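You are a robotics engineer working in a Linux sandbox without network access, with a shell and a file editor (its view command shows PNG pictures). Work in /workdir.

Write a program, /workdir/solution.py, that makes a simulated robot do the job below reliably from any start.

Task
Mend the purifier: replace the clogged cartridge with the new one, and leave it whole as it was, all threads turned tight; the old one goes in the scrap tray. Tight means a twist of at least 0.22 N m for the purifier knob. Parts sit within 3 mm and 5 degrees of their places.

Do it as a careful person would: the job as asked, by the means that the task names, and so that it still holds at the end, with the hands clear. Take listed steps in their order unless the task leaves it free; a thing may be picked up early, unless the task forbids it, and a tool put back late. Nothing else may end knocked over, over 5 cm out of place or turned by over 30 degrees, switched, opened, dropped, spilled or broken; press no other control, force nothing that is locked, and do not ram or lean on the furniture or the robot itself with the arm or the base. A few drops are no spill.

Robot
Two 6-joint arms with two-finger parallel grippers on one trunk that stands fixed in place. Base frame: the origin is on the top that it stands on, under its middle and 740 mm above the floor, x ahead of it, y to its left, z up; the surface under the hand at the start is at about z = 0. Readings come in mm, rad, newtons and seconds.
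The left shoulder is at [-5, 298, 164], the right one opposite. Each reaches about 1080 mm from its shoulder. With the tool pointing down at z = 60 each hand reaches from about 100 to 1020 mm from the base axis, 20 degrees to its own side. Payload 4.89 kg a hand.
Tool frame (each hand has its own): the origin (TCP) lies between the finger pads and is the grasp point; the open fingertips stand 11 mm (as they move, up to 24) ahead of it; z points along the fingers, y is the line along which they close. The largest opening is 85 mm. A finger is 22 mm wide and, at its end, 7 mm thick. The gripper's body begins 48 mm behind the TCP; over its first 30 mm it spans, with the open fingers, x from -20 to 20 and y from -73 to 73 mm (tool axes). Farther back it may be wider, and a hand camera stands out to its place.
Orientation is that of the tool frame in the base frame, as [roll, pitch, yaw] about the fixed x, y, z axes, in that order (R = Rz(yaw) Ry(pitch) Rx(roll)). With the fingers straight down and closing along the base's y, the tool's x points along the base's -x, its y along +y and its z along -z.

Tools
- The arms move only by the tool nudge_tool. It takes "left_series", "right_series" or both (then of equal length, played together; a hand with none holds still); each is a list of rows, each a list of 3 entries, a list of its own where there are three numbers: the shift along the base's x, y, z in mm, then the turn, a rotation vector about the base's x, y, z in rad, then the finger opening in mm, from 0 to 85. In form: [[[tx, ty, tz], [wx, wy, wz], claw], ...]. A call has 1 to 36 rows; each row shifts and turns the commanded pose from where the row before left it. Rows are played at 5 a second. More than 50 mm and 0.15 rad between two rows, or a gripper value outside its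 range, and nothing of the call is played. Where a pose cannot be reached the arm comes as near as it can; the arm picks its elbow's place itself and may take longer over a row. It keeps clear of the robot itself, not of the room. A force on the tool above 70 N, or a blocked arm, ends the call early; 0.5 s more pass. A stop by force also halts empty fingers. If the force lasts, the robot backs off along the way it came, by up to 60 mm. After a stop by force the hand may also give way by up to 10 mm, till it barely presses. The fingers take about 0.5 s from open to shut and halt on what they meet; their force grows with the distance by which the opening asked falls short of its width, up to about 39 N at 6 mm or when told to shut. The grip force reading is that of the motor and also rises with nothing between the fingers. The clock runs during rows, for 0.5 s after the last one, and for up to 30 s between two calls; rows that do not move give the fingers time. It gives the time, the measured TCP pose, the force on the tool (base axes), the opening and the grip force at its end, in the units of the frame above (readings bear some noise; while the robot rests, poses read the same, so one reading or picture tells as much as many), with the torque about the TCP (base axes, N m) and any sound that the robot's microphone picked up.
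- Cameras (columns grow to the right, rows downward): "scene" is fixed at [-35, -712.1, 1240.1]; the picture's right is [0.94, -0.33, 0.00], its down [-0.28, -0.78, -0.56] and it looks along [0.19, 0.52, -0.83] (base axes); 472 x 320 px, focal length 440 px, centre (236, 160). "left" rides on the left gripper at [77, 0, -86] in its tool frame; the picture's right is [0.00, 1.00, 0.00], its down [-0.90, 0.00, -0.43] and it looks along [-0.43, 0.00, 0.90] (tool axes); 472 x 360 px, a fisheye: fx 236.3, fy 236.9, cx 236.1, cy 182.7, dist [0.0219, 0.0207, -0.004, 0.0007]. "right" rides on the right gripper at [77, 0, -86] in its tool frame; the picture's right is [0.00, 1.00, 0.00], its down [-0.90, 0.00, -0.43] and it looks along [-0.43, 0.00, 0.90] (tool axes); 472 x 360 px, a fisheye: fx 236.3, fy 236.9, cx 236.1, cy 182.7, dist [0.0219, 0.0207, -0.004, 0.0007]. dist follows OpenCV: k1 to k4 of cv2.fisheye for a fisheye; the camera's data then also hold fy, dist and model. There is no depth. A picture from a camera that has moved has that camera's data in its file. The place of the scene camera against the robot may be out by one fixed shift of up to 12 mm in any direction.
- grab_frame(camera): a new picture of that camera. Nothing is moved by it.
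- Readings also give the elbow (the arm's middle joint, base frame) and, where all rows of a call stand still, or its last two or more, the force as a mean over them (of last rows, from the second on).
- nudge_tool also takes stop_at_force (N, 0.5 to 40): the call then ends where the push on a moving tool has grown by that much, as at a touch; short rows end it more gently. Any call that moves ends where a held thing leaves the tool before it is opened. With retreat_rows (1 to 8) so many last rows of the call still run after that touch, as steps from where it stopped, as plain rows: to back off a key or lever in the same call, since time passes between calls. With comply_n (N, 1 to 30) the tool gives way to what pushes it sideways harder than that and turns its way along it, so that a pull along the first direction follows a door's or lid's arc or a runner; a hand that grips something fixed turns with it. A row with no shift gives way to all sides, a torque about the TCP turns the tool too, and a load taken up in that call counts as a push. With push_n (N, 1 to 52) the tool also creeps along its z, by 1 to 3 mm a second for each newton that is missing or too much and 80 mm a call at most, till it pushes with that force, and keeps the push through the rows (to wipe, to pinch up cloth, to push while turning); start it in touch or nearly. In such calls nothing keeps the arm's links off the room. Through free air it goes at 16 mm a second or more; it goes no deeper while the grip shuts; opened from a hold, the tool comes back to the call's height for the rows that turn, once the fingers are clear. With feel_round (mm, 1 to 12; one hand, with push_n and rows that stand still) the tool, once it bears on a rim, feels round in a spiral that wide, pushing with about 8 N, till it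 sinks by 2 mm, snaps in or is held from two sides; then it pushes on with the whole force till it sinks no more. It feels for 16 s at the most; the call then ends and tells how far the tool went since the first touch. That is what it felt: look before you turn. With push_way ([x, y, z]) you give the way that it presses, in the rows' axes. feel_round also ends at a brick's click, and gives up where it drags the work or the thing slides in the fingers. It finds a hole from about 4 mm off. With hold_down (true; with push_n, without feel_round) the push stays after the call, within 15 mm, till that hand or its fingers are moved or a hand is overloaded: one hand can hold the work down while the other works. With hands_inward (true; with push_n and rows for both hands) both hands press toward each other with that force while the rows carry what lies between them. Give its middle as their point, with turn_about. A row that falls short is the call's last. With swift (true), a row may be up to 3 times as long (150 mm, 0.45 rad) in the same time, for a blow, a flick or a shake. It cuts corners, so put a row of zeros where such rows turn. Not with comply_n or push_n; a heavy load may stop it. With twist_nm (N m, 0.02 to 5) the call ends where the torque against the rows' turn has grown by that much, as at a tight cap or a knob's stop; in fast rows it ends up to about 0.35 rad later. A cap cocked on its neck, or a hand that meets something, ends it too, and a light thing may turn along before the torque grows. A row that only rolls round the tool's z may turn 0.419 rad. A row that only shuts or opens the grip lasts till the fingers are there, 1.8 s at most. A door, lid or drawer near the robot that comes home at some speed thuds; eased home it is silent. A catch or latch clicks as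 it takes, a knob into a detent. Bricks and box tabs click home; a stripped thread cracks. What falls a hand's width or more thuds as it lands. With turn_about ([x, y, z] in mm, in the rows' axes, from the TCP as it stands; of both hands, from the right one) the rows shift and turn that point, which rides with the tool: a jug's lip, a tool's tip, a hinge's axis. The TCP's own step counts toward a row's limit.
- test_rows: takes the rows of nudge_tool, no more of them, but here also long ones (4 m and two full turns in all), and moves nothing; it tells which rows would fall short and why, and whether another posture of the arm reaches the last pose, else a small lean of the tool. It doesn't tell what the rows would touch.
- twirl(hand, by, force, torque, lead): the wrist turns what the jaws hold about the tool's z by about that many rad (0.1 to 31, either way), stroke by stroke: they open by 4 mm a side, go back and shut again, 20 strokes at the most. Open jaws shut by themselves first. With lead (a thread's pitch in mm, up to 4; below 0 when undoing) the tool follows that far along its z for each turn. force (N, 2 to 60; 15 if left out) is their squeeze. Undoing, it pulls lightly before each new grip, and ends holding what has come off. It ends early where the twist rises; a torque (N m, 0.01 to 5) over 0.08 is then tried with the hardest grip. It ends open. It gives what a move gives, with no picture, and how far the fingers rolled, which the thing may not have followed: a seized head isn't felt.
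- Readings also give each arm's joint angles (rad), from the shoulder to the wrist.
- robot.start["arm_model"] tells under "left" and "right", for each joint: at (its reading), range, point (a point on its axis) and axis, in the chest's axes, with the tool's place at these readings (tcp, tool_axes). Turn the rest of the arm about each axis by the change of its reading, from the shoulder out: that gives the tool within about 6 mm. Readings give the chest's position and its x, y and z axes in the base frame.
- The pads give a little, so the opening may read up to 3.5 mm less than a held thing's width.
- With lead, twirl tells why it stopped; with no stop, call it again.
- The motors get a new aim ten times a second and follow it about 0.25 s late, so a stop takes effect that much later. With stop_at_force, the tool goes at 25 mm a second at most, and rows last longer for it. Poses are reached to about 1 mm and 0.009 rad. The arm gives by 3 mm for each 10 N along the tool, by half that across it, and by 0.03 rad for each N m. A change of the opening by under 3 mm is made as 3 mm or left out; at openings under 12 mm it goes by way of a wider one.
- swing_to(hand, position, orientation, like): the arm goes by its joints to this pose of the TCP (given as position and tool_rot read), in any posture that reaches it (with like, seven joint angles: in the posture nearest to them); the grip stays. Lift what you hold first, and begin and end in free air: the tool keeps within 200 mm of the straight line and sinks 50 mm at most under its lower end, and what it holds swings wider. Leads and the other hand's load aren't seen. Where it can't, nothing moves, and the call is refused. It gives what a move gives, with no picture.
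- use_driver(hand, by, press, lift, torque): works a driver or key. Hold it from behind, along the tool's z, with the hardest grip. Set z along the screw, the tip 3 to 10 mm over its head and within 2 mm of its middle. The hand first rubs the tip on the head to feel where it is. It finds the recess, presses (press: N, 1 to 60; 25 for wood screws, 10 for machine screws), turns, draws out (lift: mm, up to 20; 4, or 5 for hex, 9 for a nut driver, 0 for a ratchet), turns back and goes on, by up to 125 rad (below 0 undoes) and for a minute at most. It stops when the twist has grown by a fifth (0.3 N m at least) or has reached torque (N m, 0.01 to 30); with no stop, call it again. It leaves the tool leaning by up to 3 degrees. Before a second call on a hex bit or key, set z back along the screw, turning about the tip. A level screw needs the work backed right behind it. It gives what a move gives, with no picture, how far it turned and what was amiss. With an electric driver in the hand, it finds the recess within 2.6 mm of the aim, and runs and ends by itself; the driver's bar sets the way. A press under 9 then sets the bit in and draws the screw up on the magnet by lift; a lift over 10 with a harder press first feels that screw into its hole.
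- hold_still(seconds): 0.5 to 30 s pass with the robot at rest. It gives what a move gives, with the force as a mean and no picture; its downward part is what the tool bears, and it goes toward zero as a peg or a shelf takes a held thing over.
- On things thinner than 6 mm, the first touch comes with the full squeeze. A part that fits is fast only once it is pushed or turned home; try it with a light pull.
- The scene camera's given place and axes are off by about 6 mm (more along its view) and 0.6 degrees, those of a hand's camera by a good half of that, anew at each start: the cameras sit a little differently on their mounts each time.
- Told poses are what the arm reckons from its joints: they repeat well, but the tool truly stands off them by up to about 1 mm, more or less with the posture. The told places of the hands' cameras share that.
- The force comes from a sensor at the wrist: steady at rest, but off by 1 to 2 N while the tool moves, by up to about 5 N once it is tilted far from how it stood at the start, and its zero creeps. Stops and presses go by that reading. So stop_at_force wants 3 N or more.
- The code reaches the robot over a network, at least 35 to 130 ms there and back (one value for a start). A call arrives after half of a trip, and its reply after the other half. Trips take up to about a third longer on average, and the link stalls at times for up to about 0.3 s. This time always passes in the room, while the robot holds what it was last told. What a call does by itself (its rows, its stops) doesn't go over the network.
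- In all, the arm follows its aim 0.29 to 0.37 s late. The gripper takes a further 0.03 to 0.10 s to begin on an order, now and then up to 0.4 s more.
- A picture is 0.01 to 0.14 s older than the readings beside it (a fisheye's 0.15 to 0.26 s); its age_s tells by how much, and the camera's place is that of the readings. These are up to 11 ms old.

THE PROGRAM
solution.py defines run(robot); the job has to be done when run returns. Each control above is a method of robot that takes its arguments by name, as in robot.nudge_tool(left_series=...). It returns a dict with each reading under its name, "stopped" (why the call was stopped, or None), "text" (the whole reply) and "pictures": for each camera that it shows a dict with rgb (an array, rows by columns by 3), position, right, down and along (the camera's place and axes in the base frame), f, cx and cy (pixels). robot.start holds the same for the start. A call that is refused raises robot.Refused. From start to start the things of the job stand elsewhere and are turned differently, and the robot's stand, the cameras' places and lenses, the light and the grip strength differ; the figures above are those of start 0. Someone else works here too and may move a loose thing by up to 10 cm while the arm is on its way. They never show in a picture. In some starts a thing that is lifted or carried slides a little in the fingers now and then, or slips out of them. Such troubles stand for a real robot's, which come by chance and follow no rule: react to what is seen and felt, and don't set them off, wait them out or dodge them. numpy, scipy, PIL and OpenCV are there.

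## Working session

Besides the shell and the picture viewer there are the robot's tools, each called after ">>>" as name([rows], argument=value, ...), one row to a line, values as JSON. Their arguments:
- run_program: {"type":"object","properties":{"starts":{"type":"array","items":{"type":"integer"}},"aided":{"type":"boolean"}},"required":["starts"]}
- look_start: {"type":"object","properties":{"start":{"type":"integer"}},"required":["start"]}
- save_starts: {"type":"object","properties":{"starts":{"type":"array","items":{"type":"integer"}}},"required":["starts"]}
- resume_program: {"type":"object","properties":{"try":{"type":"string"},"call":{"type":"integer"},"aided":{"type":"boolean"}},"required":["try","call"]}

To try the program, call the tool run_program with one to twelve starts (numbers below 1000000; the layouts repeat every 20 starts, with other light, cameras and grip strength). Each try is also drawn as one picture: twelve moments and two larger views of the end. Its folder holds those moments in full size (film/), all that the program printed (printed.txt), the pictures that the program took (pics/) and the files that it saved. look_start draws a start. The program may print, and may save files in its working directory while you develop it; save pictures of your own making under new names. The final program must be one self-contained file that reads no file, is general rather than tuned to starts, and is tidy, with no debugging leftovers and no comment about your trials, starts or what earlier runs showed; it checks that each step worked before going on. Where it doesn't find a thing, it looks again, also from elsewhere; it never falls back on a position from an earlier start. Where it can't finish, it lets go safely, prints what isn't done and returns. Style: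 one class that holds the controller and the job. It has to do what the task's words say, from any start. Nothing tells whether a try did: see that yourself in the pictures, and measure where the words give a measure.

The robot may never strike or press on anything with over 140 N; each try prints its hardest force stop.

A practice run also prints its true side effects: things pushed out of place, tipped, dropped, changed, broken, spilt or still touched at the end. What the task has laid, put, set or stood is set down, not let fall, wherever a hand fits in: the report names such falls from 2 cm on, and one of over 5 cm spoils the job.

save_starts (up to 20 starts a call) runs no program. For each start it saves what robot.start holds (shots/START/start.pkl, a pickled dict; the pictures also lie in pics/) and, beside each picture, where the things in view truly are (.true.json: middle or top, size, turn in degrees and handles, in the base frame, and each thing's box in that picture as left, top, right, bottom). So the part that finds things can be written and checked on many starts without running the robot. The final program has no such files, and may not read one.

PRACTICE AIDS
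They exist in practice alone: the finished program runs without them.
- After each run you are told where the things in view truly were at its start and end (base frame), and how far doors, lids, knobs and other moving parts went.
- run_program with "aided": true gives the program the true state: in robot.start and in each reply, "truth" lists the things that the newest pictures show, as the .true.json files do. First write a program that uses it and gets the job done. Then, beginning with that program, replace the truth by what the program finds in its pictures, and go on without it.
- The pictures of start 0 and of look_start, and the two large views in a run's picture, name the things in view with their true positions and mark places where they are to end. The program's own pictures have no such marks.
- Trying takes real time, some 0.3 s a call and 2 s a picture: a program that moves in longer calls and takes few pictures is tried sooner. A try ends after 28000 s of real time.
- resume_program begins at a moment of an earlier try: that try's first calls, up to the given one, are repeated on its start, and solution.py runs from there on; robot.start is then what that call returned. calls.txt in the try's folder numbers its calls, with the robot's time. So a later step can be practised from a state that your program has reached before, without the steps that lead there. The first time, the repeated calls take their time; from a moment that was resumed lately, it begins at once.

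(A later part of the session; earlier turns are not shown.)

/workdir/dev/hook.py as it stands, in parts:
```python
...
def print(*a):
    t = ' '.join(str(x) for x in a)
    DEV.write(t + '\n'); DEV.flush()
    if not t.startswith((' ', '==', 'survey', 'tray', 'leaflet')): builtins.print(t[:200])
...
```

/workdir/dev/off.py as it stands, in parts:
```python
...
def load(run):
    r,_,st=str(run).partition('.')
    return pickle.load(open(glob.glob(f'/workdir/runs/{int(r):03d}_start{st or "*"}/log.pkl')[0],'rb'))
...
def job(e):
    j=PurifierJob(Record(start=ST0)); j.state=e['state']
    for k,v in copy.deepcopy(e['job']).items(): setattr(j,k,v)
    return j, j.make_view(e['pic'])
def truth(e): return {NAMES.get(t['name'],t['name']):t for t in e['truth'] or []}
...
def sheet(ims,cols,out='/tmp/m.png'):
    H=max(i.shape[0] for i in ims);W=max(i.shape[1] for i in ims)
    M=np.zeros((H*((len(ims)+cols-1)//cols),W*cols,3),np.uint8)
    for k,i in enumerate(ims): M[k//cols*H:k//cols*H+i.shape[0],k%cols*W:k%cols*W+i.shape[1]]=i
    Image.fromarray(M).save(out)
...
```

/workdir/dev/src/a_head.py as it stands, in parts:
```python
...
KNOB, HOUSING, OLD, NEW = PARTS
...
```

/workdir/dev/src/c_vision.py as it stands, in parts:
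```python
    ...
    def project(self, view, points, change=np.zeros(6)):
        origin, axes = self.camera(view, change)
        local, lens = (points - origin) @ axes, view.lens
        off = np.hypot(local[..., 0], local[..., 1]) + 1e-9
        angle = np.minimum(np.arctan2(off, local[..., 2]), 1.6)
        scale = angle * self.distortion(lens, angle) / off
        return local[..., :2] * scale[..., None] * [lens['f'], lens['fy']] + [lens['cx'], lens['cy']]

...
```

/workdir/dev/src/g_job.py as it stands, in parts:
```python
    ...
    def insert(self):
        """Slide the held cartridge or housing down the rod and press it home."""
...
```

```bash
cd /workdir && cat dev/src/g_job.py dev/src/y_run.py dev/hook.py
```

```text
    # ------------------------------------------------------------------ the purifier

    def twirl(self, by, **options):
        self.state = self.robot.twirl(hand=self.hand, by=by, force=30, lead=float(np.sign(by) * PITCH), **options)
        self.claw = float(self.reading('grip_width'))
        return self.state['stopped'] or ''

    def unscrew(self):
        for _ in range(6):
            if 'come off' in self.twirl(-31):
                return
        raise RuntimeError('the knob does not come off')

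    def over_rod(self, swing=0):
        """Carry the held part to just over the rod and line it up; gives the stance that would seat it."""
        name, yaw = self.held.name, self.heading(self.centre) + swing
        hover = self.centre + (ROD_TOP + PARTS[name].height / 2 + 12) * Z
        self.travel(self.stance_for(hover + 16 * Z, yaw))
        for _ in range(3):
            self.settle(self.stance_for(hover, yaw))
            self.observe()
            if self.apart(self.stance_for(hover, yaw), self.stance()) < 0.8:
                break
        return self.stance_for(self.seated(name).middle, yaw)

    def insert(self):
        """Slide the held cartridge or housing down the rod and press it home."""
        name, home = self.held.name, self.over_rod()
        for _ in range(4):
            self.follow([home + 22 * RISE, home - 8 * RISE] if self.stance()[2] > home[2] + 25 else [home - 8 * RISE], 5, touch=5)
            if self.stance()[2] < home[2] + 5:
                break
            self.pause(3, push_n=10, feel_round=5)
            home[:2] = self.stance()[:2]
        else:
            self.follow([self.stance() + RISE * (ROD_TOP + 20 - self.held_pose().middle[2] + PARTS[name].height / 2)], 12)
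            raise RuntimeError(f'the {name} does not go onto its seat')
        self.pause(4, push_n=12)
        self.let_go()
        self.check_seated(name)

    def check_seated(self, name):
        pose = self.poses[name]
        if not self.on_rod(pose) or abs(pose.middle[2] - PARTS[name].seat) > 5:
            raise RuntimeError(f'the {name} does not sit in its place')

    def start_thread(self):
        """Set the held knob on the rod and turn it until a light pull shows that the thread holds it."""
        home = self.over_rod(2.2)
        if not self.follow([home], 3, touch=4):
            raise RuntimeError('the knob did not meet the rod')
        self.play([(STILL, -0.25 * Z)] * 16, push_n=5, twist_nm=0.2)
        resting = self.stance()
        if not self.follow([resting + 10 * RISE], 2, touch=8):
            raise RuntimeError('the knob did not catch its thread')
        self.follow([resting + RISE], 2)
        self.poses[KNOB], self.held = self.held_pose(), None

    def tighten(self):
        for _ in range(6):
            if 'twist' in self.twirl(31, torque=TWIST):
                break
        else:
            raise RuntimeError('the knob does not come tight')
        self.follow([self.stance() + 65 * RISE], 20)
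        self.poses[KNOB] = self.seated(KNOB)
        self.observe()
        self.check_seated(KNOB)

    # ------------------------------------------------------------------ the steps of the job

    def survey(self):
        self.fold_away('right')
        views = self.find_purifier()
        self.table |= self.top_view(views, 'wood', 0) > 0.5
        self.find_spout(views)
        self.find_leaflet(views)
        if not self.find_tray(views):
            self.search_tray()
        if cartridge := self.detect(views, NEW):
            self.poses[NEW] = cartridge
        else:
            self.search(NEW, self.centre)

    def search_tray(self):
        for stance in self.lookouts(self.tray.place if self.tray else self.centre):
            self.travel(stance)
            if self.find_tray([self.observe()[0]]):
                return
        raise LookupError('the scrap tray is nowhere to be seen')

    def set_aside(self, name):
        if not self.held:
            self.take(name)
        self.set_down(self.free_spot(name))

    def tray_spot(self):
        """The tray's middle, or as much farther from the arm's foot as the arm needs."""
        away = self.tray.place - self.bases[self.hand]
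        return self.tray.place + away / np.linalg.norm(away) * np.clip(240 - np.linalg.norm(away), 0, 32)

    def scrap(self, name):
        if not self.held:
            self.take(name)
        self.set_down(self.tray_spot(), TRAY.floor)
        if not self.find_tray([self.look()]) or not self.in_tray(self.poses[name].middle, PARTS[name].radius):
            raise RuntimeError(f'the {name} is not in the tray')

    def put_in(self, name):
        if not self.held:
            self.take(name)
        self.insert()

    def screw_on(self, name):
        if not self.held:
            self.take(name)
        self.start_thread()
        self.tighten()

    def clear_hand(self):
        """After a setback, rise from whatever the hand was at."""
        if not self.held:
            self.grip(max(self.reading('grip_width'), self.claw, 60))
        self.follow([self.back(self.stance(), 15 if self.held else 70)], 15)

    def attempt(self, step, name):
        for _ in range(5):
            try:
                return step(name)
            except RuntimeError as setback:
                print(f'{setback}; trying again')
                self.clear_hand()
        raise LookupError(f'five tries with the {name} came to nothing')

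    def run(self):
        steps = [('take the knob off', self.set_aside, KNOB), ('take the housing off', self.set_aside, HOUSING),
                 ('scrap the clogged cartridge', self.scrap, OLD), ('fit the new cartridge', self.put_in, NEW),
                 ('put the housing back', self.put_in, HOUSING), ('screw the knob on', self.screw_on, KNOB)]
        try:
            self.survey()
            while steps:
                self.attempt(*steps[0][1:])
                steps.pop(0)
            self.travel(np.r_[self.centre[:2], 340, self.heading(self.centre), 0])
            self.observe()
            print('The purifier is mended.')
        except (RuntimeError, LookupError, self.robot.Refused) as reason:
            print(f'Stopped, because {reason}. Not done: {", ".join(step[0] for step in steps)}.')


def run(robot):
    PurifierJob(robot).run()


# ---------------------------------------------------------------------- development logging
import pickle, time, copy, traceback
np.set_printoptions(precision=1, suppress=True, linewidth=200)
import builtins
DEV = open('dev.txt', 'w')
def print(*a):
    t = ' '.join(str(x) for x in a)
    DEV.write(t + '\n'); DEV.flush()
    if not t.startswith((' ', '==', 'survey', 'tray', 'leaflet')): builtins.print(t[:200])
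NAMES = {'purifier knob': KNOB, 'purifier housing': HOUSING, 'clogged cartridge': OLD, 'new cartridge': NEW}


class Spy:
    def __init__(s, robot):
        s.r = robot; s.start = robot.start; s.Refused = robot.Refused; s.n = 0; s.truth = None; s.job = None; s.hook = None

    def __getattr__(s, name):
        f = getattr(s.r, name)

        def g(**k):
            if s.hook: k = s.hook(name, k) or k
            rep = f(**k); s.n += 1
            if name == 'grab_frame':
                s.truth = rep.get('truth'); s.pic = rep['pictures'][k['camera']]
            elif name != 'test_rows':
                h = s.job.hand
                opts = {a: b for a, b in k.items() if 'series' not in a and a != 'hand'}
                if opts or rep['stopped']:
                    print('   #%d t%.0f' % (s.n, rep['time']), name, opts, np.array(rep[h + '_position']), 'F', rep[h + '_contact_force'], 'T', rep[h + '_ft_torque'][2], 'w', rep[h + '_grip_width'], rep.get('fingers rolled', ''), '|', (rep['stopped'] or '').split(';')[0].replace('the force on the tool changed by as much as was asked','touch'))
                for line in rep['text'].split('\n'):
                    if 'sound' in line or 'heard' in line or 'short' in line: print('   #%d' % s.n, line)
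            return rep
        return g


def true_pose(truth, name):
    for t in truth or []:
        if NAMES.get(t['name']) == name: return t


class DevJob(PurifierJob):
    def __init__(s, robot):
        spy = Spy(robot); spy.job = s; s.log = []
        super().__init__(spy)

    def look(s):
        v = super().look()
        s.log.append(dict(n=s.robot.n, pic=s.robot.pic, truth=s.robot.truth, state={k: x for k, x in s.state.items() if k not in ('pictures', 'text', 'arm_model', 'truth')},
                          job=copy.deepcopy({k: getattr(s, k) for k in ('hand', 'bases', 'mount', 'centre', 'spout', 'tray', 'leaflet', 'held', 'poses')})))
        return v

    def report(s, view, name, pose, tag):
        t = true_pose(s.robot.truth, name)
        a = s.agreement(view, name, pose)
        txt = '%s %s %s ax %s agr %.2f/%.2f fill %.2f' % (tag, name, pose.middle, np.round(pose.axis * 100).astype(int), a[0], a[1], s.filled(view, name, pose))
        if t: txt += ' | err %s tilt %s' % (pose.middle - t['centre'], t['tilt'])
        print('     ' + txt)

    def observe(s, *a, **k):
        before = dict(s.poses)
        view, seen = super().observe(*a, **k)
        print('   #%d look %d t%.0f at' % (s.robot.n, len(s.log) - 1, s.state['time']), s.stance(), 'w', s.reading('grip_width'))
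        if s.held:
            s.report(view, s.held.name, s.held_pose(), 'HELD %s' % s.held.middle)
        for n in PARTS:
            t = true_pose(s.robot.truth, n)
            if n in seen:
                p = s.poses[n]
                moved = n not in before or np.linalg.norm(before[n].middle - p.middle) > 5
                if moved or s.apart(p.middle, s.stance()) < 30 or (t and np.linalg.norm(p.middle - t['centre']) > 4): s.report(view, n, p, 'NEWPOSE' if moved else 'seen')
            elif t and not (s.held and s.held.name == n) and (n not in s.poses or np.linalg.norm(s.poses[n].middle - t['centre']) > 8):
                print('     MISSED', n, t['centre'], t['tilt'])
        return view, seen

    def survey(s):
        super().survey()
        print('survey: centre', s.centre, 'mount', s.mount * [1, 1, 1, 1e3, 1e3, 1e3], 'spout', np.degrees(s.spout), 'new', s.poses[NEW].middle)
        for n in ('tray', 'leaflet'):
            r = getattr(s, n)
            print(n, r and (r.place, round(float(r.score), 2), round(float(np.degrees(np.arctan2(r.axes[1, 0], r.axes[0, 0]))))))

    def attempt(s, step, name):
        print('== STEP', step.__name__, name, 't', s.state['time'])
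        return super().attempt(step, name)


def run(robot):
    job = DevJob(robot)
    t = time.process_time()
    try:
        job.run()
    finally:
        print('cpu', round(time.process_time() - t, 1), 'time', job.state['time'], 'calls', job.robot.n)
        pickle.dump(job.log, open('log.pkl', 'wb'))
```

```bash
cd /workdir && ls shots/0 shots/0/pics runs | head -80; python3 - <<'E'
import json,glob
for s in range(20):
    d={}
    for f in glob.glob(f'shots/{s}/pics/*.true.json')+glob.glob(f'shots/{s}/*.true.json'):
        j=json.load(open(f))
        for t in (j if isinstance(j,list) else j.get('things',j.get('truth',[]))):
            d[t['name']]=t
    if s==0:
        for k,v in d.items(): print(k,v)
    print(s, ' | '.join(f"{k[:14]} {[round(x) for x in v.get('centre',v.get('top',[0,0,0]))]} {v.get('turn')}" for k,v in sorted(d.items()) if k not in('purifier knob','clogged cartridge')))
E
```

```text
runs:
002_start2
003_start2
004_start2
005_start2
006_start2
007_start2
008_start2
009_start2
010_start2
011_start2
012_start2
013_start0
013_start1
013_start10
013_start3
013_start4
013_start5
013_start6
013_start7
013_start8
013_start9
014_start0
014_start1
014_start17
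014_start4
014_start5
014_start7
014_start8
014_start9

shots/0:
pics
start.pkl

shots/0/pics:
000_left.json
000_left.png
000_left.true.json
000_right.json
000_right.png
000_right.true.json
000_scene.json
000_scene.png
000_scene.true.json
new cartridge {'name': 'new cartridge', 'centre': [203.0, -279.0, 48.0], 'size': [42.0, 42.0, 95.0], 'yaw': 102.0, 'tilt': 0, 'foot_top_z': [0.0, 95.0], 'box': [42, -88, 128, -15]}
purifier housing {'name': 'purifier housing', 'centre': [235.0, -130.0, 78.0], 'size': [58.0, 58.0, 108.0], 'yaw': -90.0, 'tilt': 0, 'foot_top_z': [24.0, 132.0], 'box': [108, -99, 192, -27]}
purifier knob {'name': 'purifier knob', 'centre': [235.0, -130.0, 142.0], 'size': [36.0, 36.0, 20.0], 'yaw': -90.0, 'tilt': 0, 'foot_top_z': [132.0, 152.0], 'box': [122, -95, 161, -69]}
scrap tray {'name': 'scrap tray', 'top': [175.0, 227.0, 4.0], 'size': [140.0, 120.0], 'yaw': 120.0}
purifier leaflet {'name': 'purifier leaflet', 'centre': [556.0, 43.0, 133.0], 'size': [420.0, 193.0, 265.0], 'yaw': -83.0, 'tilt': 0, 'foot_top_z': [0.0, 265.0], 'box': [98, 61, 445, 223]}
0 new cartridge [203, -279, 48] None | purifier housi [235, -130, 78] None | purifier leafl [556, 43, 133] None | scrap tray [175, 227, 4] None
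1 new cartridge [223, -220, 48] None | purifier housi [185, -130, 78] None | purifier leafl [478, 140, 133] None | scrap tray [161, 109, 4] None
2 new cartridge [337, -324, 48] None | purifier housi [235, -80, 78] None | purifier leafl [514, 156, 133] None | scrap tray [299, 278, 15] None
3 new cartridge [294, -176, 48] None | purifier housi [235, -80, 78] None | purifier leafl [536, -34, 133] None | scrap tray [215, 195, 4] None
4 new cartridge [198, -412, 48] None | purifier housi [235, -130, 78] None | purifier leafl [555, 18, 133] None | scrap tray [312, 156, 4] None
5 new cartridge [166, -200, 48] None | purifier housi [285, -80, 78] None | purifier leafl [658, 3, 133] None | scrap tray [283, 277, 15] None
6 new cartridge [205, -169, 48] None | purifier housi [285, -30, 78] None | purifier leafl [547, 19, 133] None | scrap tray [219, 173, 4] None
7 new cartridge [265, -168, 48] None | purifier housi [185, -80, 78] None | purifier leafl [543, 2, 133] None | scrap tray [201, 283, 4] None
8 new cartridge [186, -401, 48] None | purifier housi [285, -130, 78] None | purifier leafl [629, 45, 133] None | scrap tray [252, 232, 4] None
9 new cartridge [137, -231, 48] None | purifier housi [285, -30, 78] None | purifier leafl [546, 215, 133] None | scrap tray [263, 345, 15] None
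10 new cartridge [275, -368, 48] None | purifier housi [185, -80, 78] None | purifier leafl [539, 3, 133] None | scrap tray [186, 185, 4] None
11 new cartridge [230, -283, 48] None | purifier housi [285, -130, 78] None | purifier leafl [577, 72, 133] None | scrap tray [237, 196, 4] None
12 new cartridge [234, -283, 48] None | purifier housi [285, -80, 78] None | purifier leafl [553, 214, 133] None | scrap tray [190, 171, 4] None
13 new cartridge [219, -254, 48] None | purifier housi [285, -130, 78] None | purifier leafl [577, 60, 133] None | scrap tray [201, 235, 4] None
14 new cartridge [283, -309, 48] None | purifier housi [285, -80, 78] None | purifier leafl [578, 74, 133] None | scrap tray [192, 277, 4] None
15 new cartridge [283, -180, 48] None | purifier housi [285, -30, 78] None | purifier leafl [657, 219, 133] None | scrap tray [243, 283, 4] None
16 new cartridge [253, -313, 48] None | purifier housi [285, -30, 78] None | purifier leafl [595, 182, 133] None | scrap tray [171, 214, 4] None
17 new cartridge [237, -257, 48] None | purifier housi [235, -80, 78] None | purifier leafl [500, -5, 133] None | scrap tray [123, 264, 4] None
18 new cartridge [354, -332, 48] None | purifier housi [285, -80, 78] None | purifier leafl [588, 83, 133] None | scrap tray [282, 206, 4] None
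19 new cartridge [214, -357, 48] None | purifier housi [235, -30, 78] None | purifier leafl [544, 236, 133] None | scrap tray [247, 175, 4] None
```

```bash
cd /workdir && cat dev/off.py; cat dev/evald.py; cat dev/explib.py | head -80
```

```text
import sys,pickle,glob,copy,numpy as np,cv2
from PIL import Image
np.set_printoptions(precision=2,suppress=True,linewidth=200)
src=''.join(open(f).read() for f in sorted(glob.glob('/workdir/dev/src/[a-y]_*.py')))
exec(compile(src,'src','exec'))
NAMES = {'purifier knob': KNOB, 'purifier housing': HOUSING, 'clogged cartridge': OLD, 'new cartridge': NEW}
ST0=pickle.load(open('/workdir/shots/0/start.pkl','rb'))
def load(run):
    r,_,st=str(run).partition('.')
    return pickle.load(open(glob.glob(f'/workdir/runs/{int(r):03d}_start{st or "*"}/log.pkl')[0],'rb'))
def runs(*rs): return [f'{r}.'+d.split('start')[1].split('/')[0] for r in rs for d in sorted(glob.glob(f'/workdir/runs/{r:03d}_*/log.pkl'))]
def job(e):
    j=PurifierJob(Record(start=ST0)); j.state=e['state']
    for k,v in copy.deepcopy(e['job']).items(): setattr(j,k,v)
    return j, j.make_view(e['pic'])
def truth(e): return {NAMES.get(t['name'],t['name']):t for t in e['truth'] or []}
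def draw(j,v,items,s=2,crop=None,text=None):
    im=np.clip(v.rgb,0,255).astype(np.uint8); im=cv2.resize(im,None,fx=s,fy=s,interpolation=cv2.INTER_CUBIC)
    for n,p in items:
        o=j.outline(v,n,p)
        for u in o.pixels[::1 if s>1 else 3]: cv2.circle(im,tuple(int(c) for c in np.round((u+.5)*s-.5)),1 if s>1 else 0,(255,0,255),-1)
    if crop: im=im[int(crop[1]*s):int(crop[3]*s),int(crop[0]*s):int(crop[2]*s)].copy()
    if text: cv2.putText(im,text,(4,16),0,0.55,(0,255,255),2)
    return im
def sheet(ims,cols,out='/tmp/m.png'):
    H=max(i.shape[0] for i in ims);W=max(i.shape[1] for i in ims)
    M=np.zeros((H*((len(ims)+cols-1)//cols),W*cols,3),np.uint8)
    for k,i in enumerate(ims): M[k//cols*H:k//cols*H+i.shape[0],k%cols*W:k%cols*W+i.shape[1]]=i
    Image.fromarray(M).save(out)
def show(run,idx,cols=4,s=1,crop=None):
    L=load(run); ims=[]
    for i in idx:
        if i>=len(L): break
        j,v=job(L[i]); items=list(j.poses.items())+([(j.held.name,j.held_pose())] if j.held else [])
        ims.append(draw(j,v,items,s,crop,f'{run}:{i}'))
    sheet(ims,cols)
def diag(run,i,n,s=4,half=70,pose=None):
    e=load(run)[i]; j,v=job(e); t=truth(e).get(n)
    p=pose or (j.held_pose() if j.held and j.held.name==n else j.refine([v],n,Record(middle=np.array(t['centre'],float),axis=Z)))
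    o=j.outline(v,n,p); off,f=j.edges(v,n,o,3)
    c=j.project(v,p.middle); x0,y0=[int(np.clip(a-half,0,m-2*half)) for a,m in zip(c,(472,360))]
    im=cv2.resize(np.clip(v.rgb,0,255).astype(np.uint8),None,fx=s,fy=s,interpolation=cv2.INTER_CUBIC)
    m=cv2.resize(v.mask[PARTS[n].colour].astype(np.uint8),None,fx=s,fy=s,interpolation=cv2.INTER_NEAREST)
    cv2.drawContours(im,cv2.findContours(m,cv2.RETR_LIST,cv2.CHAIN_APPROX_NONE)[0],-1,(255,255,0),1)
    for u,a,b in zip(o.pixels,off,f): cv2.circle(im,tuple(int(c) for c in np.round((u+.5)*s-.5)),2,(0,255,0) if b and abs(a)<1.5 else (255,0,0),-1)
    im=im[y0*s:(y0+2*half)*s,x0*s:(x0+2*half)*s].copy()
    a=j.agreement(v,n,p); cv2.putText(im,f'{run}:{i} a{a[0]:.2f} s{a[1]:.2f} f{j.filled(v,n,p):.2f}',(4,16),0,0.55,(0,255,255),2)
    return im
if __name__=='__main__':
    show(sys.argv[1],eval(sys.argv[2]),*[eval(a) for a in sys.argv[3:]])
"""detect every part without a prior in each logged picture, against the truth"""
import sys; sys.path.insert(0,'/workdir/dev')
from off import *
import time
from multiprocessing import Pool
def one(run):
    out=[]
    for i,e in enumerate(load(run)):
        j,v=job(e); T=truth(e)
        if j.centre is None or j.spout is None: continue
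        for n in PARTS:
            if j.held and j.held.name==n: continue
            if n in (OLD,NEW) and HOUSING in j.poses and j.on_rod(j.poses[HOUSING]) and n in j.poses and j.on_rod(j.poses[n]): continue
            t0=time.time(); p=j.detect([v],n); dt=time.time()-t0
            t=T.get(n); tm=None
            if t and t['tilt']<3:
                tp=j.refine([v],n,Record(middle=np.array(t['centre'],float),axis=Z)); tm=j.merit(v,n,tp)
                if np.linalg.norm(tp.middle-t['centre'])>8: tm=-1
            err=np.linalg.norm(p.middle-t['centre']) if p and t else None
            out.append((run,i,n,p,p and j.merit(v,n,p),err,tm,t,dt))
    return out
if __name__=='__main__':
    R=sum(Pool(2).map(one,runs(*eval(sys.argv[1]))),[])
    for n in PARTS:
        r=[x for x in R if x[2]==n]
        good=[x for x in r if x[5] is not None and x[5]<8]; bad=[x for x in r if x[3] and x not in good] if False else [x for x in r if x[3] and not (x[5] is not None and x[5]<8)]
        miss=[x for x in r if not x[3] and x[6] is not None]
        print(n,'good',len(good),'merit pct',np.percentile([x[4] for x in good],[0,2,10,50]) if good else '', 'err pct',np.percentile([x[5] for x in good],[50,90,100]) if good else '','false',len(bad),'missed',len(miss),'max s',max(x[8] for x in r))
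        for x in bad[:10]: print('   FALSE',x[0],x[1],x[3].middle,x[3].axis,'m %.2f'%x[4],'true',x[7] and (x[7]['centre'],x[7]['tilt']),x[6])
        for x in miss[:10]: print('   MISS',x[0],x[1],x[7]['centre'],'true merit %.2f'%x[6])
import numpy as np, pickle, time
from scipy.spatial.transform import Rotation as Rot
def down(yaw):
    return Rot.from_euler('z',yaw)*Rot.from_euler('xyz',[np.pi,0,np.pi])
class X:
    def __init__(s,robot):
        s.r=robot; s.st=robot.start; s.claw={'left':85.,'right':85.}; s.n=0; s.log=[]
    def upd(s,rep,show=False):
        if 'left_position' in rep: s.st=rep
        if show: print(rep['text'])
        return rep
    def pose(s,h):
        return np.array(s.st[h+'_position'],float),Rot.from_euler('xyz',s.st[h+'_tool_rot'])
    def rows(s,h,p,R=None,step=40,claw=None):
        p0,R0=s.pose(h)
        d=np.array(p,float)-p0; w=(R*R0.inv()).as_rotvec() if R is not None else np.zeros(3)
        n=int(max(1,np.ceil(np.linalg.norm(d)/step),np.ceil(np.linalg.norm(w)/0.14)))
        if claw is not None: s.claw[h]=claw
        return [[list(map(float,d/n)),list(map(float,w/n)),s.claw[h]] for _ in range(n)]
    def nudge(s,h,rows,show=False,**k):
        return s.upd(s.r.nudge_tool(**{h+'_series':rows},**k),show)
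    def go(s,h,p,R=None,step=40,claw=None,show=False,fine=0,**k):
        rows=s.rows(h,p,R,step,claw)
        while rows:
            rep=s.nudge(h,rows[:36],show,**k); rows=rows[36:]
            if rep['stopped']: break
        for _ in range(fine):
            rep=s.nudge(h,s.rows(h,p,R),show)
        s.brief(h,'go %s'%np.round(p,1))
        return rep
    def brief(s,h,t=''):
        st=s.st
        print(t,'t',st['time'],st[h+'_position'],st[h+'_tool_rot'],'F',st[h+'_contact_force'],'T',st[h+'_ft_torque'],'w',st[h+'_grip_width'],st[h+'_gripper_force'],st['stopped'])
    def grip(s,h,w,n=2,show=False):
        s.claw[h]=w
        rep=s.nudge(h,[[[0,0,0],[0,0,0],w]]*n,show); s.brief(h,'grip %s'%w); return rep
    def pic(s,c,tag=''):
        rep=s.r.grab_frame(camera=c)
        s.log.append(dict(tag=tag,cam=c,pic=rep['pictures'][c],truth=rep.get('truth'),st={k:v for k,v in s.st.items() if k not in('pictures','text')}))
        pickle.dump(s.log,open('log.pkl','wb'))
        return rep
```

```bash
cd /workdir && grep -l "slipped" runs/*/dev.txt runs/*/printed.txt 2>/dev/null; for d in runs/013_start7 runs/014_start7 runs/013_start8 runs/014_start8; do echo "=== $d"; grep -n -B6 -A8 "slipped" $d/dev.txt | cut -c1-210 | head -60; done
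```

```text
runs/013_start7/dev.txt
runs/014_start8/dev.txt
runs/013_start7/printed.txt
runs/014_start8/printed.txt
=== runs/013_start7
10-   #38 t184 twirl {'by': -31, 'force': 30, 'lead': -1.25} [185.2 -79.9 163.2] F [0.0, 0.1, 0.6] T -0.01 w 50.5 -12.566 | 
11-   #39 t245 twirl {'by': -31, 'force': 30, 'lead': -1.25} [185.3 -79.7 171.1] F [-0.2, -0.1, -0.2] T -0.03 w 33.7 -12.566 | it has come off its thread and is still held
12-   #43 look 10 t248 at [185.1 -79.2 184.8   1.5   0. ] w 33.7
13-     HELD [-0.5 -0.  15.4] knob [185.1 -78.9 169.4] ax [  0   0 100] agr 0.85/0.61 fill 1.00 | err [0.1 1.1 0.4] tilt 1
14-     seen housing [186.  -79.5  78.9] ax [  0   0 100] agr 0.69/0.40 fill 0.99 | err [1.  0.5 0.9] tilt 0
15-   #44 t254 nudge_tool {} [259.5  35.   85.6] F [-0.2, -0.3, 0.3] T -0.02 w 0.0  | stopped in row 24 (left hand): the held thing left the tool
16:the knob slipped from the fingers; trying again
17-   #49 look 11 t261 at [260.1  34.9 339.6  -0.8  -0. ] w 60.4
18-     NEWPOSE knob [318.8   9.2  10. ] ax [  0   0 100] agr 1.00/1.00 fill 1.00 | err [-0.2  0.2  0. ] tilt 180
19-   #53 look 12 t266 at [318.8   8.6 140.1  -1.1   0. ] w 63.4
20-     seen knob [318.8   9.8  10. ] ax [  0   0 100] agr 1.00/1.00 fill 1.00 | err [-0.2  0.8  0. ] tilt 180
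21-   #55 t270 nudge_tool {'stop_at_force': 7} [319.1  10.   24.8] F [-0.2, 0.0, 0.8] T 0.0 w 63.4  | 
22-   #61 look 14 t275 at [318.9  10.1  37.   -1.1  -0. ] w 36.0
23-     HELD [-2.4  0.  17.2] knob [320.1   7.8  19.8] ax [  0   1 100] agr 0.63/0.69 fill 1.00 | err [ 1.1 -1.2 -2.2] tilt 180
24-   #64 look 15 t278 at [259.2  46.   41.2  -1.1   0. ] w 36.0
=== runs/014_start7
=== runs/013_start8
=== runs/014_start8
9-   #34 t116 twirl {'by': -31, 'force': 30, 'lead': -1.25} [ 285.  -129.5  160.9] F [0.5, -0.4, -0.1] T 0.0 w 52.8 -15.184 | 
10-   #35 t182 twirl {'by': -31, 'force': 30, 'lead': -1.25} [ 284.7 -130.2  163.4] F [0.2, -0.1, 0.2] T 0.0 w 51.2 -12.566 | 
11-   #36 t246 twirl {'by': -31, 'force': 30, 'lead': -1.25} [ 284.8 -130.   170.6] F [0.3, -0.1, -0.4] T 0.0 w 33.6 -12.566 | it has come off its thread and is still held
12-   #40 look 10 t249 at [ 284.8 -129.8  185.     1.6   -0. ] w 33.6
13-     HELD [-0.5 -0.  15.6] knob [ 284.7 -129.3  169.4] ax [  0   0 100] agr 0.82/0.58 fill 1.00 | err [-0.3  0.7  0.4] tilt 1
14-     seen housing [ 285.9 -129.7   78.2] ax [  0   0 100] agr 0.81/0.42 fill 1.00 | err [0.9 0.3 0.2] tilt 0
15:the knob slipped from the fingers; trying again
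16-   #46 look 11 t263 at [ 142.7 -145.7  339.5   -1.2    0. ] w 60.8
17-     NEWPOSE knob [ 143.8 -151.    10. ] ax [  0   0 100] agr 1.00/1.00 fill 1.00 | err [0.8 0.  0. ] tilt 0
18-   #50 look 12 t268 at [ 144.  -151.6  140.1   -1.     0. ] w 60.8
19-     seen knob [ 143.8 -151.5   10. ] ax [  0   0 100] agr 1.00/1.00 fill 1.00 | err [ 0.8 -0.5  0. ] tilt 0
20-   #52 t272 nudge_tool {'stop_at_force': 7} [ 143.5 -151.2   25.7] F [0.7, -0.4, 0.0] T 0.01 w 60.8  | 
21-   #61 look 14 t280 at [ 144.1 -152.5   36.5   -1.    -0. ] w 35.2
22-     HELD [-1.5  0.  16.4] knob [ 145.  -153.7   20.1] ax [  0   0 100] agr 0.77/0.67 fill 1.00 | err [ 2.  -2.7 -0.9] tilt 0
23-   #64 look 15 t282 at [ 143.  -147.1   40.9   -1.    -0. ] w 35.2
--
27-     seen knob [ 144.4 -147.1    9.4] ax [  1   0 100] agr 1.00/1.00 fill 1.00 | err [ 1.4 -1.1 -0.6] tilt 0
28-== STEP set_aside housing t 288.8
29-   #73 look 17 t294 at [ 285.7 -128.7  179.3   -1.    -0. ] w 83.8
30-     seen housing [ 285.6 -129.8   77.8] ax [  0   0 100] agr 0.88/0.75 fill 0.97 | err [ 0.6  0.2 -0.2] tilt 0
31-   #75 t298 nudge_tool {'stop_at_force': 7} [ 286.3 -130.2  115.7] F [0.7, -0.6, 0.8] T 0.01 w 83.8  | 
32-   #80 t303 nudge_tool {} [ 284.4 -130.1  180.3] F [0.6, -0.1, 0.3] T -0.02 w 0.0  | stopped in row 6 (left hand): the held thing left the tool
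33:the housing slipped from the fingers; trying again
34-   #85 look 19 t309 at [ 284.4 -130.1  339.9   -1.     0. ] w 60.8
35-     NEWPOSE housing [ 285.1 -130.4   75. ] ax [  0   0 100] agr 0.94/0.71 fill 0.93 | err [ 1.1 -0.4 -3. ] tilt 0
36-   #89 look 20 t314 at [ 285.1 -130.7  178.1   -1.     0. ] w 84.8
37-     seen housing [ 284.9 -130.1   77.6] ax [  0   0 100] agr 0.87/0.75 fill 0.97 | err [ 0.9 -0.1 -0.4] tilt 0
38-   #91 t318 nudge_tool {'stop_at_force': 7} [ 285.5 -130.3  115.1] F [0.7, -0.4, 0.6] T 0.02 w 84.8  | 
39-   #99 look 22 t326 at [ 285.4 -129.6  246.7   -1.     0. ] w 57.3
40-     HELD [ 0.3  0.  38.4] housing [ 285.2 -129.1  208.3] ax [  0  -1 100] agr 0.84/0.72 fill 1.00 | err [ 0.2 -0.1 -0.7] tilt 0
41-   #102 look 23 t330 at [200.2  -8.  106.5  -0.9  -0. ] w 57.3
```

```bash
cd /workdir && cat runs/014_start5/dev.txt | cut -c1-200 | head -150; cat runs/014_start5/printed.txt
```

```text
survey: centre [284.  -79.2   0. ] mount [3.1 0.7 6.8 4.4 6.5 1. ] spout 357.0 new [ 166.1 -198.1   47.5]
tray (array([276., 272.]), 0.84, 72)
leaflet (array([560.,  16.]), 1.83, 0)
== STEP set_aside knob t 39.0
   #29 look 8 t46 at [283.8 -79.1 221.7  -0.9  -0. ] w 62.3
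     seen knob [284.6 -79.3 142.8] ax [  0   0 100] agr 0.85/1.00 fill 1.00 | err [-0.4  0.7  0.8] tilt 0
     seen housing [284.2 -79.2  77.8] ax [  0   0 100] agr 0.82/0.53 fill 0.67 | err [-0.8  0.8 -0.2] tilt 0
   #31 t50 nudge_tool {'stop_at_force': 7} [285.  -79.4 157.5] F [-0.1, 0.1, 0.3] T 0.02 w 62.3  | 
   #37 t124 twirl {'by': -31, 'force': 30, 'lead': -1.25} [284.7 -80.3 160.1] F [0.3, -0.3, 0.8] T 0.01 w 53.1 -15.184 | 
   #38 t192 twirl {'by': -31, 'force': 30, 'lead': -1.25} [284.9 -80.2 162.4] F [0.0, 0.6, 0.5] T -0.01 w 52.8 -12.566 | 
   #39 t255 twirl {'by': -31, 'force': 30, 'lead': -1.25} [284.6 -80.1 169.1] F [0.2, 0.2, -0.1] T 0.01 w 34.8 -12.566 | it has come off its thread and is still held
   #43 look 10 t259 at [284.7 -80.  183.5   1.7  -0. ] w 34.8
     HELD [-2.7  0.  15.6] knob [284.3 -77.3 167.9] ax [  0   0 100] agr 0.86/0.64 fill 1.00 | err [-0.7  2.7 -0.1] tilt 1
   #46 look 11 t266 at [181.5  25.7  39.8  -0.9   0. ] w 34.8
     HELD [-3.8  0.  19. ] knob [183.9  22.8  20.8] ax [ -1   1 100] agr 0.59/0.69 fill 1.00 | err [ 1.9 -3.2 -4.2] tilt 1
   #47 t268 nudge_tool {'stop_at_force': 4} [182.4  26.2  24.9] F [-0.1, 0.4, 0.7] T 0.01 w 34.5  | stopped in row 8 (left hand): touch
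   #51 look 12 t272 at [182.5  25.9  95.2  -0.9   0. ] w 56.3
     seen knob [182.7  25.4   5.9] ax [  1   0 100] agr 0.99/1.00 fill 1.00 | err [ 0.7 -1.6 -4.1] tilt 0
== STEP set_aside housing t 272.3
   #55 look 13 t278 at [284.1 -78.5 180.8  -0.9   0. ] w 84.4
     seen knob [180.1  28.    5.9] ax [  1   0 100] agr 1.00/0.67 fill 1.00 | err [-1.9  1.  -4.1] tilt 0
     seen housing [284.  -79.3  77.4] ax [  0   0 100] agr 0.88/0.75 fill 0.92 | err [-1.   0.7 -0.6] tilt 0
   #57 t282 nudge_tool {'stop_at_force': 7} [284.  -79.7 115.1] F [0.3, 0.5, 1.0] T 0.0 w 84.1  | 
   #63 look 15 t289 at [283.9 -79.5 247.3  -0.9  -0. ] w 57.7
     HELD [-0.7  0.  38.7] housing [284.5 -80.2 208.6] ax [  1  -1 100] agr 0.69/0.75 fill 1.00 | err [-0.5 -0.2 -1.4] tilt 0
     seen knob [180.6  28.2   5.9] ax [  1   0 100] agr 1.00/1.00 fill 1.00 | err [-1.4  1.2 -4.1] tilt 0
   #66 look 16 t293 at [367.6  44.8 106.6  -0.9  -0. ] w 57.7
     HELD [-0.6  0.  38.6] housing [368.3  44.1  68. ] ax [  0  -1 100] agr 0.76/0.75 fill 1.00 | err [ 0.3  0.1 -1. ] tilt 1
     seen knob [178.3  25.1   5.9] ax [  1   0 100] agr 0.70/1.00 fill 1.00 | err [-3.7 -1.9 -4.1] tilt 0
   #67 t296 nudge_tool {'stop_at_force': 4} [367.1  44.9  91.7] F [0.1, -0.6, 1.1] T 0.01 w 57.7  | stopped in row 8 (left hand): touch
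   #71 look 17 t300 at [366.5  45.4 161.5  -0.9  -0. ] w 78.9
     seen knob [179.1  25.7   5.9] ax [  1   0 100] agr 0.90/1.00 fill 1.00 | err [-2.9 -1.3 -4.1] tilt 0
     seen housing [367.4  44.1  53.1] ax [  0   0 100] agr 0.81/1.00 fill 0.87 | err [-0.6  0.1 -0.9] tilt 0
== STEP scrap clogged cartridge t 299.8
   #75 look 18 t305 at [284.  -78.6 174.   -0.9   0. ] w 68.7
     seen knob [180.2  28.2   5.9] ax [  1   0 100] agr 1.00/0.64 fill 1.00 | err [-1.8  1.2 -4.1] tilt 0
     seen clogged cartridge [283.9 -78.7  71.4] ax [  0   0 100] agr 0.85/0.50 fill 0.92 | err [-1.1  1.3 -0.6] tilt 0
   #77 t309 nudge_tool {'stop_at_force': 7} [283.9 -79.4 108.3] F [-0.3, 0.3, 0.2] T 0.01 w 68.7  | 
   #83 look 20 t317 at [283.9 -79.  240.5  -0.9   0. ] w 40.9
     HELD [ 0.6 -0.  37.6] clogged cartridge [283.6 -78.5 202.9] ax [  0   0 100] agr 0.62/0.56 fill 0.99 | err [-1.4  1.5 -0.1] tilt 0
     seen knob [180.4  28.3   5.9] ax [  1   0 100] agr 1.00/1.00 fill 1.00 | err [-1.6  1.3 -4.1] tilt 0
   #86 look 21 t324 at [276.4 271.5 103.   -0.9   0. ] w 40.9
     HELD [ 0.6  0.  37.3] clogged cartridge [276.  272.   65.7] ax [  0   0 100] agr 0.61/0.56 fill 1.00 | err [-1.   1.  -0.3] tilt 0
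     seen knob [181.   24.4   5.9] ax [  1   0 100] agr 0.58/1.00 fill 0.74 | err [-1.  -2.6 -4.1] tilt 0
   #87 t326 nudge_tool {'stop_at_force': 4} [276.7 271.3  88.7] F [0.0, 0.1, 0.7] T 0.02 w 40.9  | stopped in row 8 (left hand): touch
   #91 look 22 t330 at [276.5 271.4 158.8  -0.9   0. ] w 62.1
     seen knob [181.2  23.2   5.9] ax [  1   0 100] agr 0.80/0.71 fill 0.61 | err [-0.8 -3.8 -4.1] tilt 0
     seen clogged cartridge [276.  271.6  51.4] ax [  0   0 100] agr 0.64/0.76 fill 1.00 | err [-1.   0.6 -0.6] tilt 0
== STEP put_in new cartridge t 331.3
   #97 look 24 t340 at [ 166.7 -198.6  151.3   -0.9    0. ] w 67.9
     NEWPOSE knob [183.2  31.9   5.9] ax [  1   0 100] agr 0.96/0.53 fill 1.00 | err [ 1.2  4.9 -4.1] tilt 0
     seen new cartridge [ 165.  -199.    47.5] ax [  0   0 100] agr 0.73/0.76 fill 1.00 | err [-1.   1.  -0.5] tilt 0
   #99 t344 nudge_tool {'stop_at_force': 7} [ 165.  -199.2   84.4] F [0.0, 0.2, 0.2] T 0.01 w 67.9  | 
   #108 look 26 t352 at [ 164.2 -198.7   97.2   -0.9    0. ] w 40.0
     HELD [ 0.  0. 38.] new cartridge [ 164.2 -198.6   59.2] ax [  0   0 100] agr 0.70/0.54 fill 1.00 | err [-0.8  1.4  0.2] tilt 0
   #114 look 27 t360 at [284.3 -79.7 239.1  -0.9   0. ] w 40.0
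     HELD [ 0.5 -0.  38. ] new cartridge [284.1 -79.  201.1] ax [ -1  -1 100] agr 0.73/0.54 fill 1.00 | err [-0.9  2.   0.1] tilt 1
     seen knob [180.4  28.6   5.9] ax [  1   0 100] agr 1.00/1.00 fill 1.00 | err [-1.6  1.6 -4.1] tilt 0
   #115 t367 nudge_tool {'stop_at_force': 5} [284.2 -79.5 109.7] F [0.5, 0.3, 1.4] T -0.01 w 40.0  | stopped in row 29 (left hand): touch
   #116 t369 nudge_tool {'push_n': 12} [284.2 -79.4 109.7] F [-1.6, 3.2, 10.7] T 0.0 w 40.0  | 
   #120 look 28 t374 at [284.  -79.1 175.4  -0.9   0. ] w 62.3
     seen knob [180.4  28.    5.9] ax [  1   0 100] agr 1.00/0.64 fill 1.00 | err [-1.6  1.  -4.1] tilt 0
     seen new cartridge [284.  -79.2  72. ] ax [  0   0 100] agr 0.94/0.50 fill 0.92 | err [-1.   0.8 -0. ] tilt 0
== STEP put_in housing t 373.7
   #124 look 29 t379 at [368.   45.1 155.6  -0.9   0. ] w 84.4
     seen knob [178.9  25.5   5.9] ax [  1   0 100] agr 0.83/1.00 fill 1.00 | err [-3.1 -1.5 -4.1] tilt 0
     seen housing [367.5  44.1  53.1] ax [  0   0 100] agr 0.83/1.00 fill 0.85 | err [-0.5  0.1 -0.9] tilt 0
   #126 t383 nudge_tool {'stop_at_force': 7} [367.8  43.7  90.8] F [-0.1, -0.1, 0.6] T 0.02 w 84.4  | 
   #132 look 31 t388 at [367.6  43.7 102.9  -0.9   0. ] w 57.7
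     HELD [ 0.1  0.  38.6] housing [367.5  43.7  64.3] ax [  1  -1 100] agr 0.76/0.74 fill 1.00 | err [-0.5 -0.3 -1.7] tilt 0
     seen knob [178.5  25.1   5.9] ax [  1   0 100] agr 0.71/1.00 fill 1.00 | err [-3.5 -1.9 -4.1] tilt 0
   #138 look 32 t396 at [283.2 -79.3 246.   -0.9  -0. ] w 57.7
     HELD [-0.9 -0.  39.4] housing [283.9 -80.1 206.6] ax [  2  -2 100] agr 0.68/0.75 fill 1.00 | err [-0.1 -1.1 -2.4] tilt 0
     seen knob [180.5  28.3   5.9] ax [  1   0 100] agr 1.00/1.00 fill 1.00 | err [-1.5  1.3 -4.1] tilt 0
   #143 look 33 t400 at [282.6 -77.4 246.5  -0.9  -0. ] w 57.7
     HELD [-0.7 -0.  39.1] housing [283.9 -79.1 207.5] ax [  0   0 100] agr 0.68/0.75 fill 1.00 | err [-0.1 -0.1 -1.5] tilt 2
     seen knob [180.6  28.1   5.9] ax [  1   0 100] agr 1.00/1.00 fill 1.00 | err [-1.4  1.1 -4.1] tilt 0
   #144 t406 nudge_tool {'stop_at_force': 5} [284.  -79.4 125.4] F [4.8, -3.4, -1.7] T 0.01 w 57.7  | stopped in row 27 (left hand): touch
   #145 t410 nudge_tool {'push_n': 10, 'feel_round': 5} [285.3 -80.1 115.2] F [-0.8, 0.2, 0.8] T -0.01 w 57.7  | stopped in row 3 (left hand): it sank and bears again, or is held from two sides
   #146 t411 nudge_tool {'stop_at_force': 5} [285.4 -80.2 115.2] F [-0.8, 0.5, 1.2] T -0.02 w 57.1  | stopped in row 2 (left hand): touch
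   #147 t413 nudge_tool {'push_n': 12} [285.4 -80.3 115.1] F [-2.0, 3.6, 10.3] T 0.02 w 57.1  | 
   #151 look 34 t417 at [283.7 -78.4 181.   -0.9  -0. ] w 78.3
     seen knob [180.2  27.9   5.9] ax [  1   0 100] agr 1.00/0.54 fill 1.00 | err [-1.8  0.9 -4.1] tilt 0
     seen housing [285.7 -81.5  75.3] ax [  0  -1 100] agr 0.81/0.75 fill 0.97 | err [-0.3 -0.5 -2.7] tilt 0
== STEP screw_on knob t 417.3
   #155 look 35 t423 at [180.8  27.8 139.6  -0.9  -0. ] w 62.3
     seen knob [182.3  26.2   5.9] ax [  1   0 100] agr 0.98/1.00 fill 1.00 | err [ 0.3 -0.8 -4.1] tilt 0
   #157 t427 nudge_tool {'stop_at_force': 7} [182.7  25.6  20.9] F [0.1, 0.6, 0.2] T 0.0 w 62.3  | 
   #165 look 37 t434 at [184.5  22.7  33.3  -0.9   0. ] w 34.5
     HELD [ 0.4 -0.  17.6] knob [184.3  23.   15.7] ax [  0   0 100] agr 0.73/0.64 fill 1.00 | err [ 2.3 -3.  -4.3] tilt 0
   #169 look 38 t442 at [284.3 -79.1 180.3   1.3   0. ] w 34.5
     HELD [ 2.2  0.  13.4] knob [283.7 -81.3 166.9] ax [  0   0 100] agr 0.84/0.62 fill 1.00 | err [ 0.7  1.7 -0.1] tilt 0
     seen housing [284.8 -80.4  77.2] ax [  0  -1 100] agr 0.74/0.40 fill 1.00 | err [-1.2  0.6 -0.8] tilt 0
   #173 look 39 t445 at [285.2 -77.2 176.    1.3   0. ] w 34.5
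     HELD [ 2.2  0.  13.2] knob [284.6 -79.5 162.8] ax [  0   1 100] agr 0.87/0.60 fill 1.00 | err [ 0.6  1.5 -0.2] tilt 1
   #174 t447 nudge_tool {'stop_at_force': 4} [285.9 -76.  162.6] F [3.9, 2.3, 0.7] T -0.01 w 33.9  | stopped in row 7 (left hand): touch
   #175 t451 nudge_tool {'push_n': 5, 'twist_nm': 0.2} [282.1 -81.1 162. ] F [-6.2, -14.4, 4.9] T 0.02 w 33.6  | 
   #176 t452 nudge_tool {'stop_at_force': 8} [282.1 -81.1 162. ] F [-0.1, -1.0, 0.8] T -0.03 w 33.6  | stopped in row 3 (left hand): touch
   #178 t520 twirl {'by': 31, 'force': 30, 'lead': 1.25, 'torque': 0.38} [284.9 -80.2 158.7] F [0.1, 0.0, 0.4] T -0.01 w 50.5 16.581 | 
   #179 t588 twirl {'by': 31, 'force': 30, 'lead': 1.25, 'torque': 0.38} [285.1 -79.9 156.1] F [-0.2, 0.2, 0.1] T -0.01 w 50.5 15.708 | 
   #180 t613 twirl {'by': 31, 'force': 30, 'lead': 1.25, 'torque': 0.38} [285.4 -79.8 156. ] F [-0.4, -0.5, 0.2] T 0.0 w 50.5 1.361 | the twist at the wrist rose to the torque asked for
   #183 look 40 t615 at [285.1 -79.7 220.7  -2.2   0. ] w 50.5
     seen knob [283.6 -79.2 142.8] ax [  0   0 100] agr 0.88/1.00 fill 1.00 | err [-1.4  0.8  0.8] tilt 0
     seen housing [284.6 -79.6  78.5] ax [  0  -1 100] agr 0.81/0.56 fill 0.83 | err [-1.4  1.4  0.5] tilt 0
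   #186 look 41 t620 at [284.2 -79.7 340.1  -0.9   0. ] w 50.5
     seen knob [284.2 -78.7 139.6] ax [  0   0 100] agr 1.00/1.00 fill 1.00 | err [-0.8  1.3 -2.4] tilt 0
     seen housing [284.6 -79.4  76.1] ax [  0  -1 100] agr 0.95/0.72 fill 0.89 | err [-1.4  1.6 -1.9] tilt 0
The purifier is mended.
cpu 5.5 time 620.4 calls 186
The purifier is mended.
cpu 5.5 time 620.4 calls 186
```

```bash
cd /workdir && python3 - <<'E'
import sys; sys.path.insert(0,'dev')
from off import *
ims=[]
for run,i,n in [('13.7',11,KNOB),('13.7',12,KNOB),('13.7',13,KNOB),('14.8',11,KNOB),('14.8',12,KNOB),('14.8',13,KNOB),('14.5',17,HOUSING),('14.5',29,HOUSING),('14.5',30,HOUSING),('14.5',24,NEW),('14.5',25,NEW),('14.5',22,OLD)]:
    e=load(run)[i]; j,v=job(e); t=truth(e)[n]
    c=j.project(v,np.array(t['centre'],float)); half=55 if n==KNOB else 85
    x0,y0=[int(np.clip(a-half,0,m-2*half)) for a,m in zip(c,(472,360))]
    im=cv2.resize(np.clip(v.rgb,0,255).astype(np.uint8)[y0:y0+2*half,x0:x0+2*half],(330,330),interpolation=cv2.INTER_CUBIC)
    if n==KNOB: im=np.clip(im.astype(float)*1.6,0,255).astype(np.uint8)
    cv2.putText(im,f'{run}:{i} tilt {t["tilt"]}',(4,16),0,0.55,(0,255,255),2); ims.append(im)
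sheet(ims,4)
E
```

```text
(no output)
```

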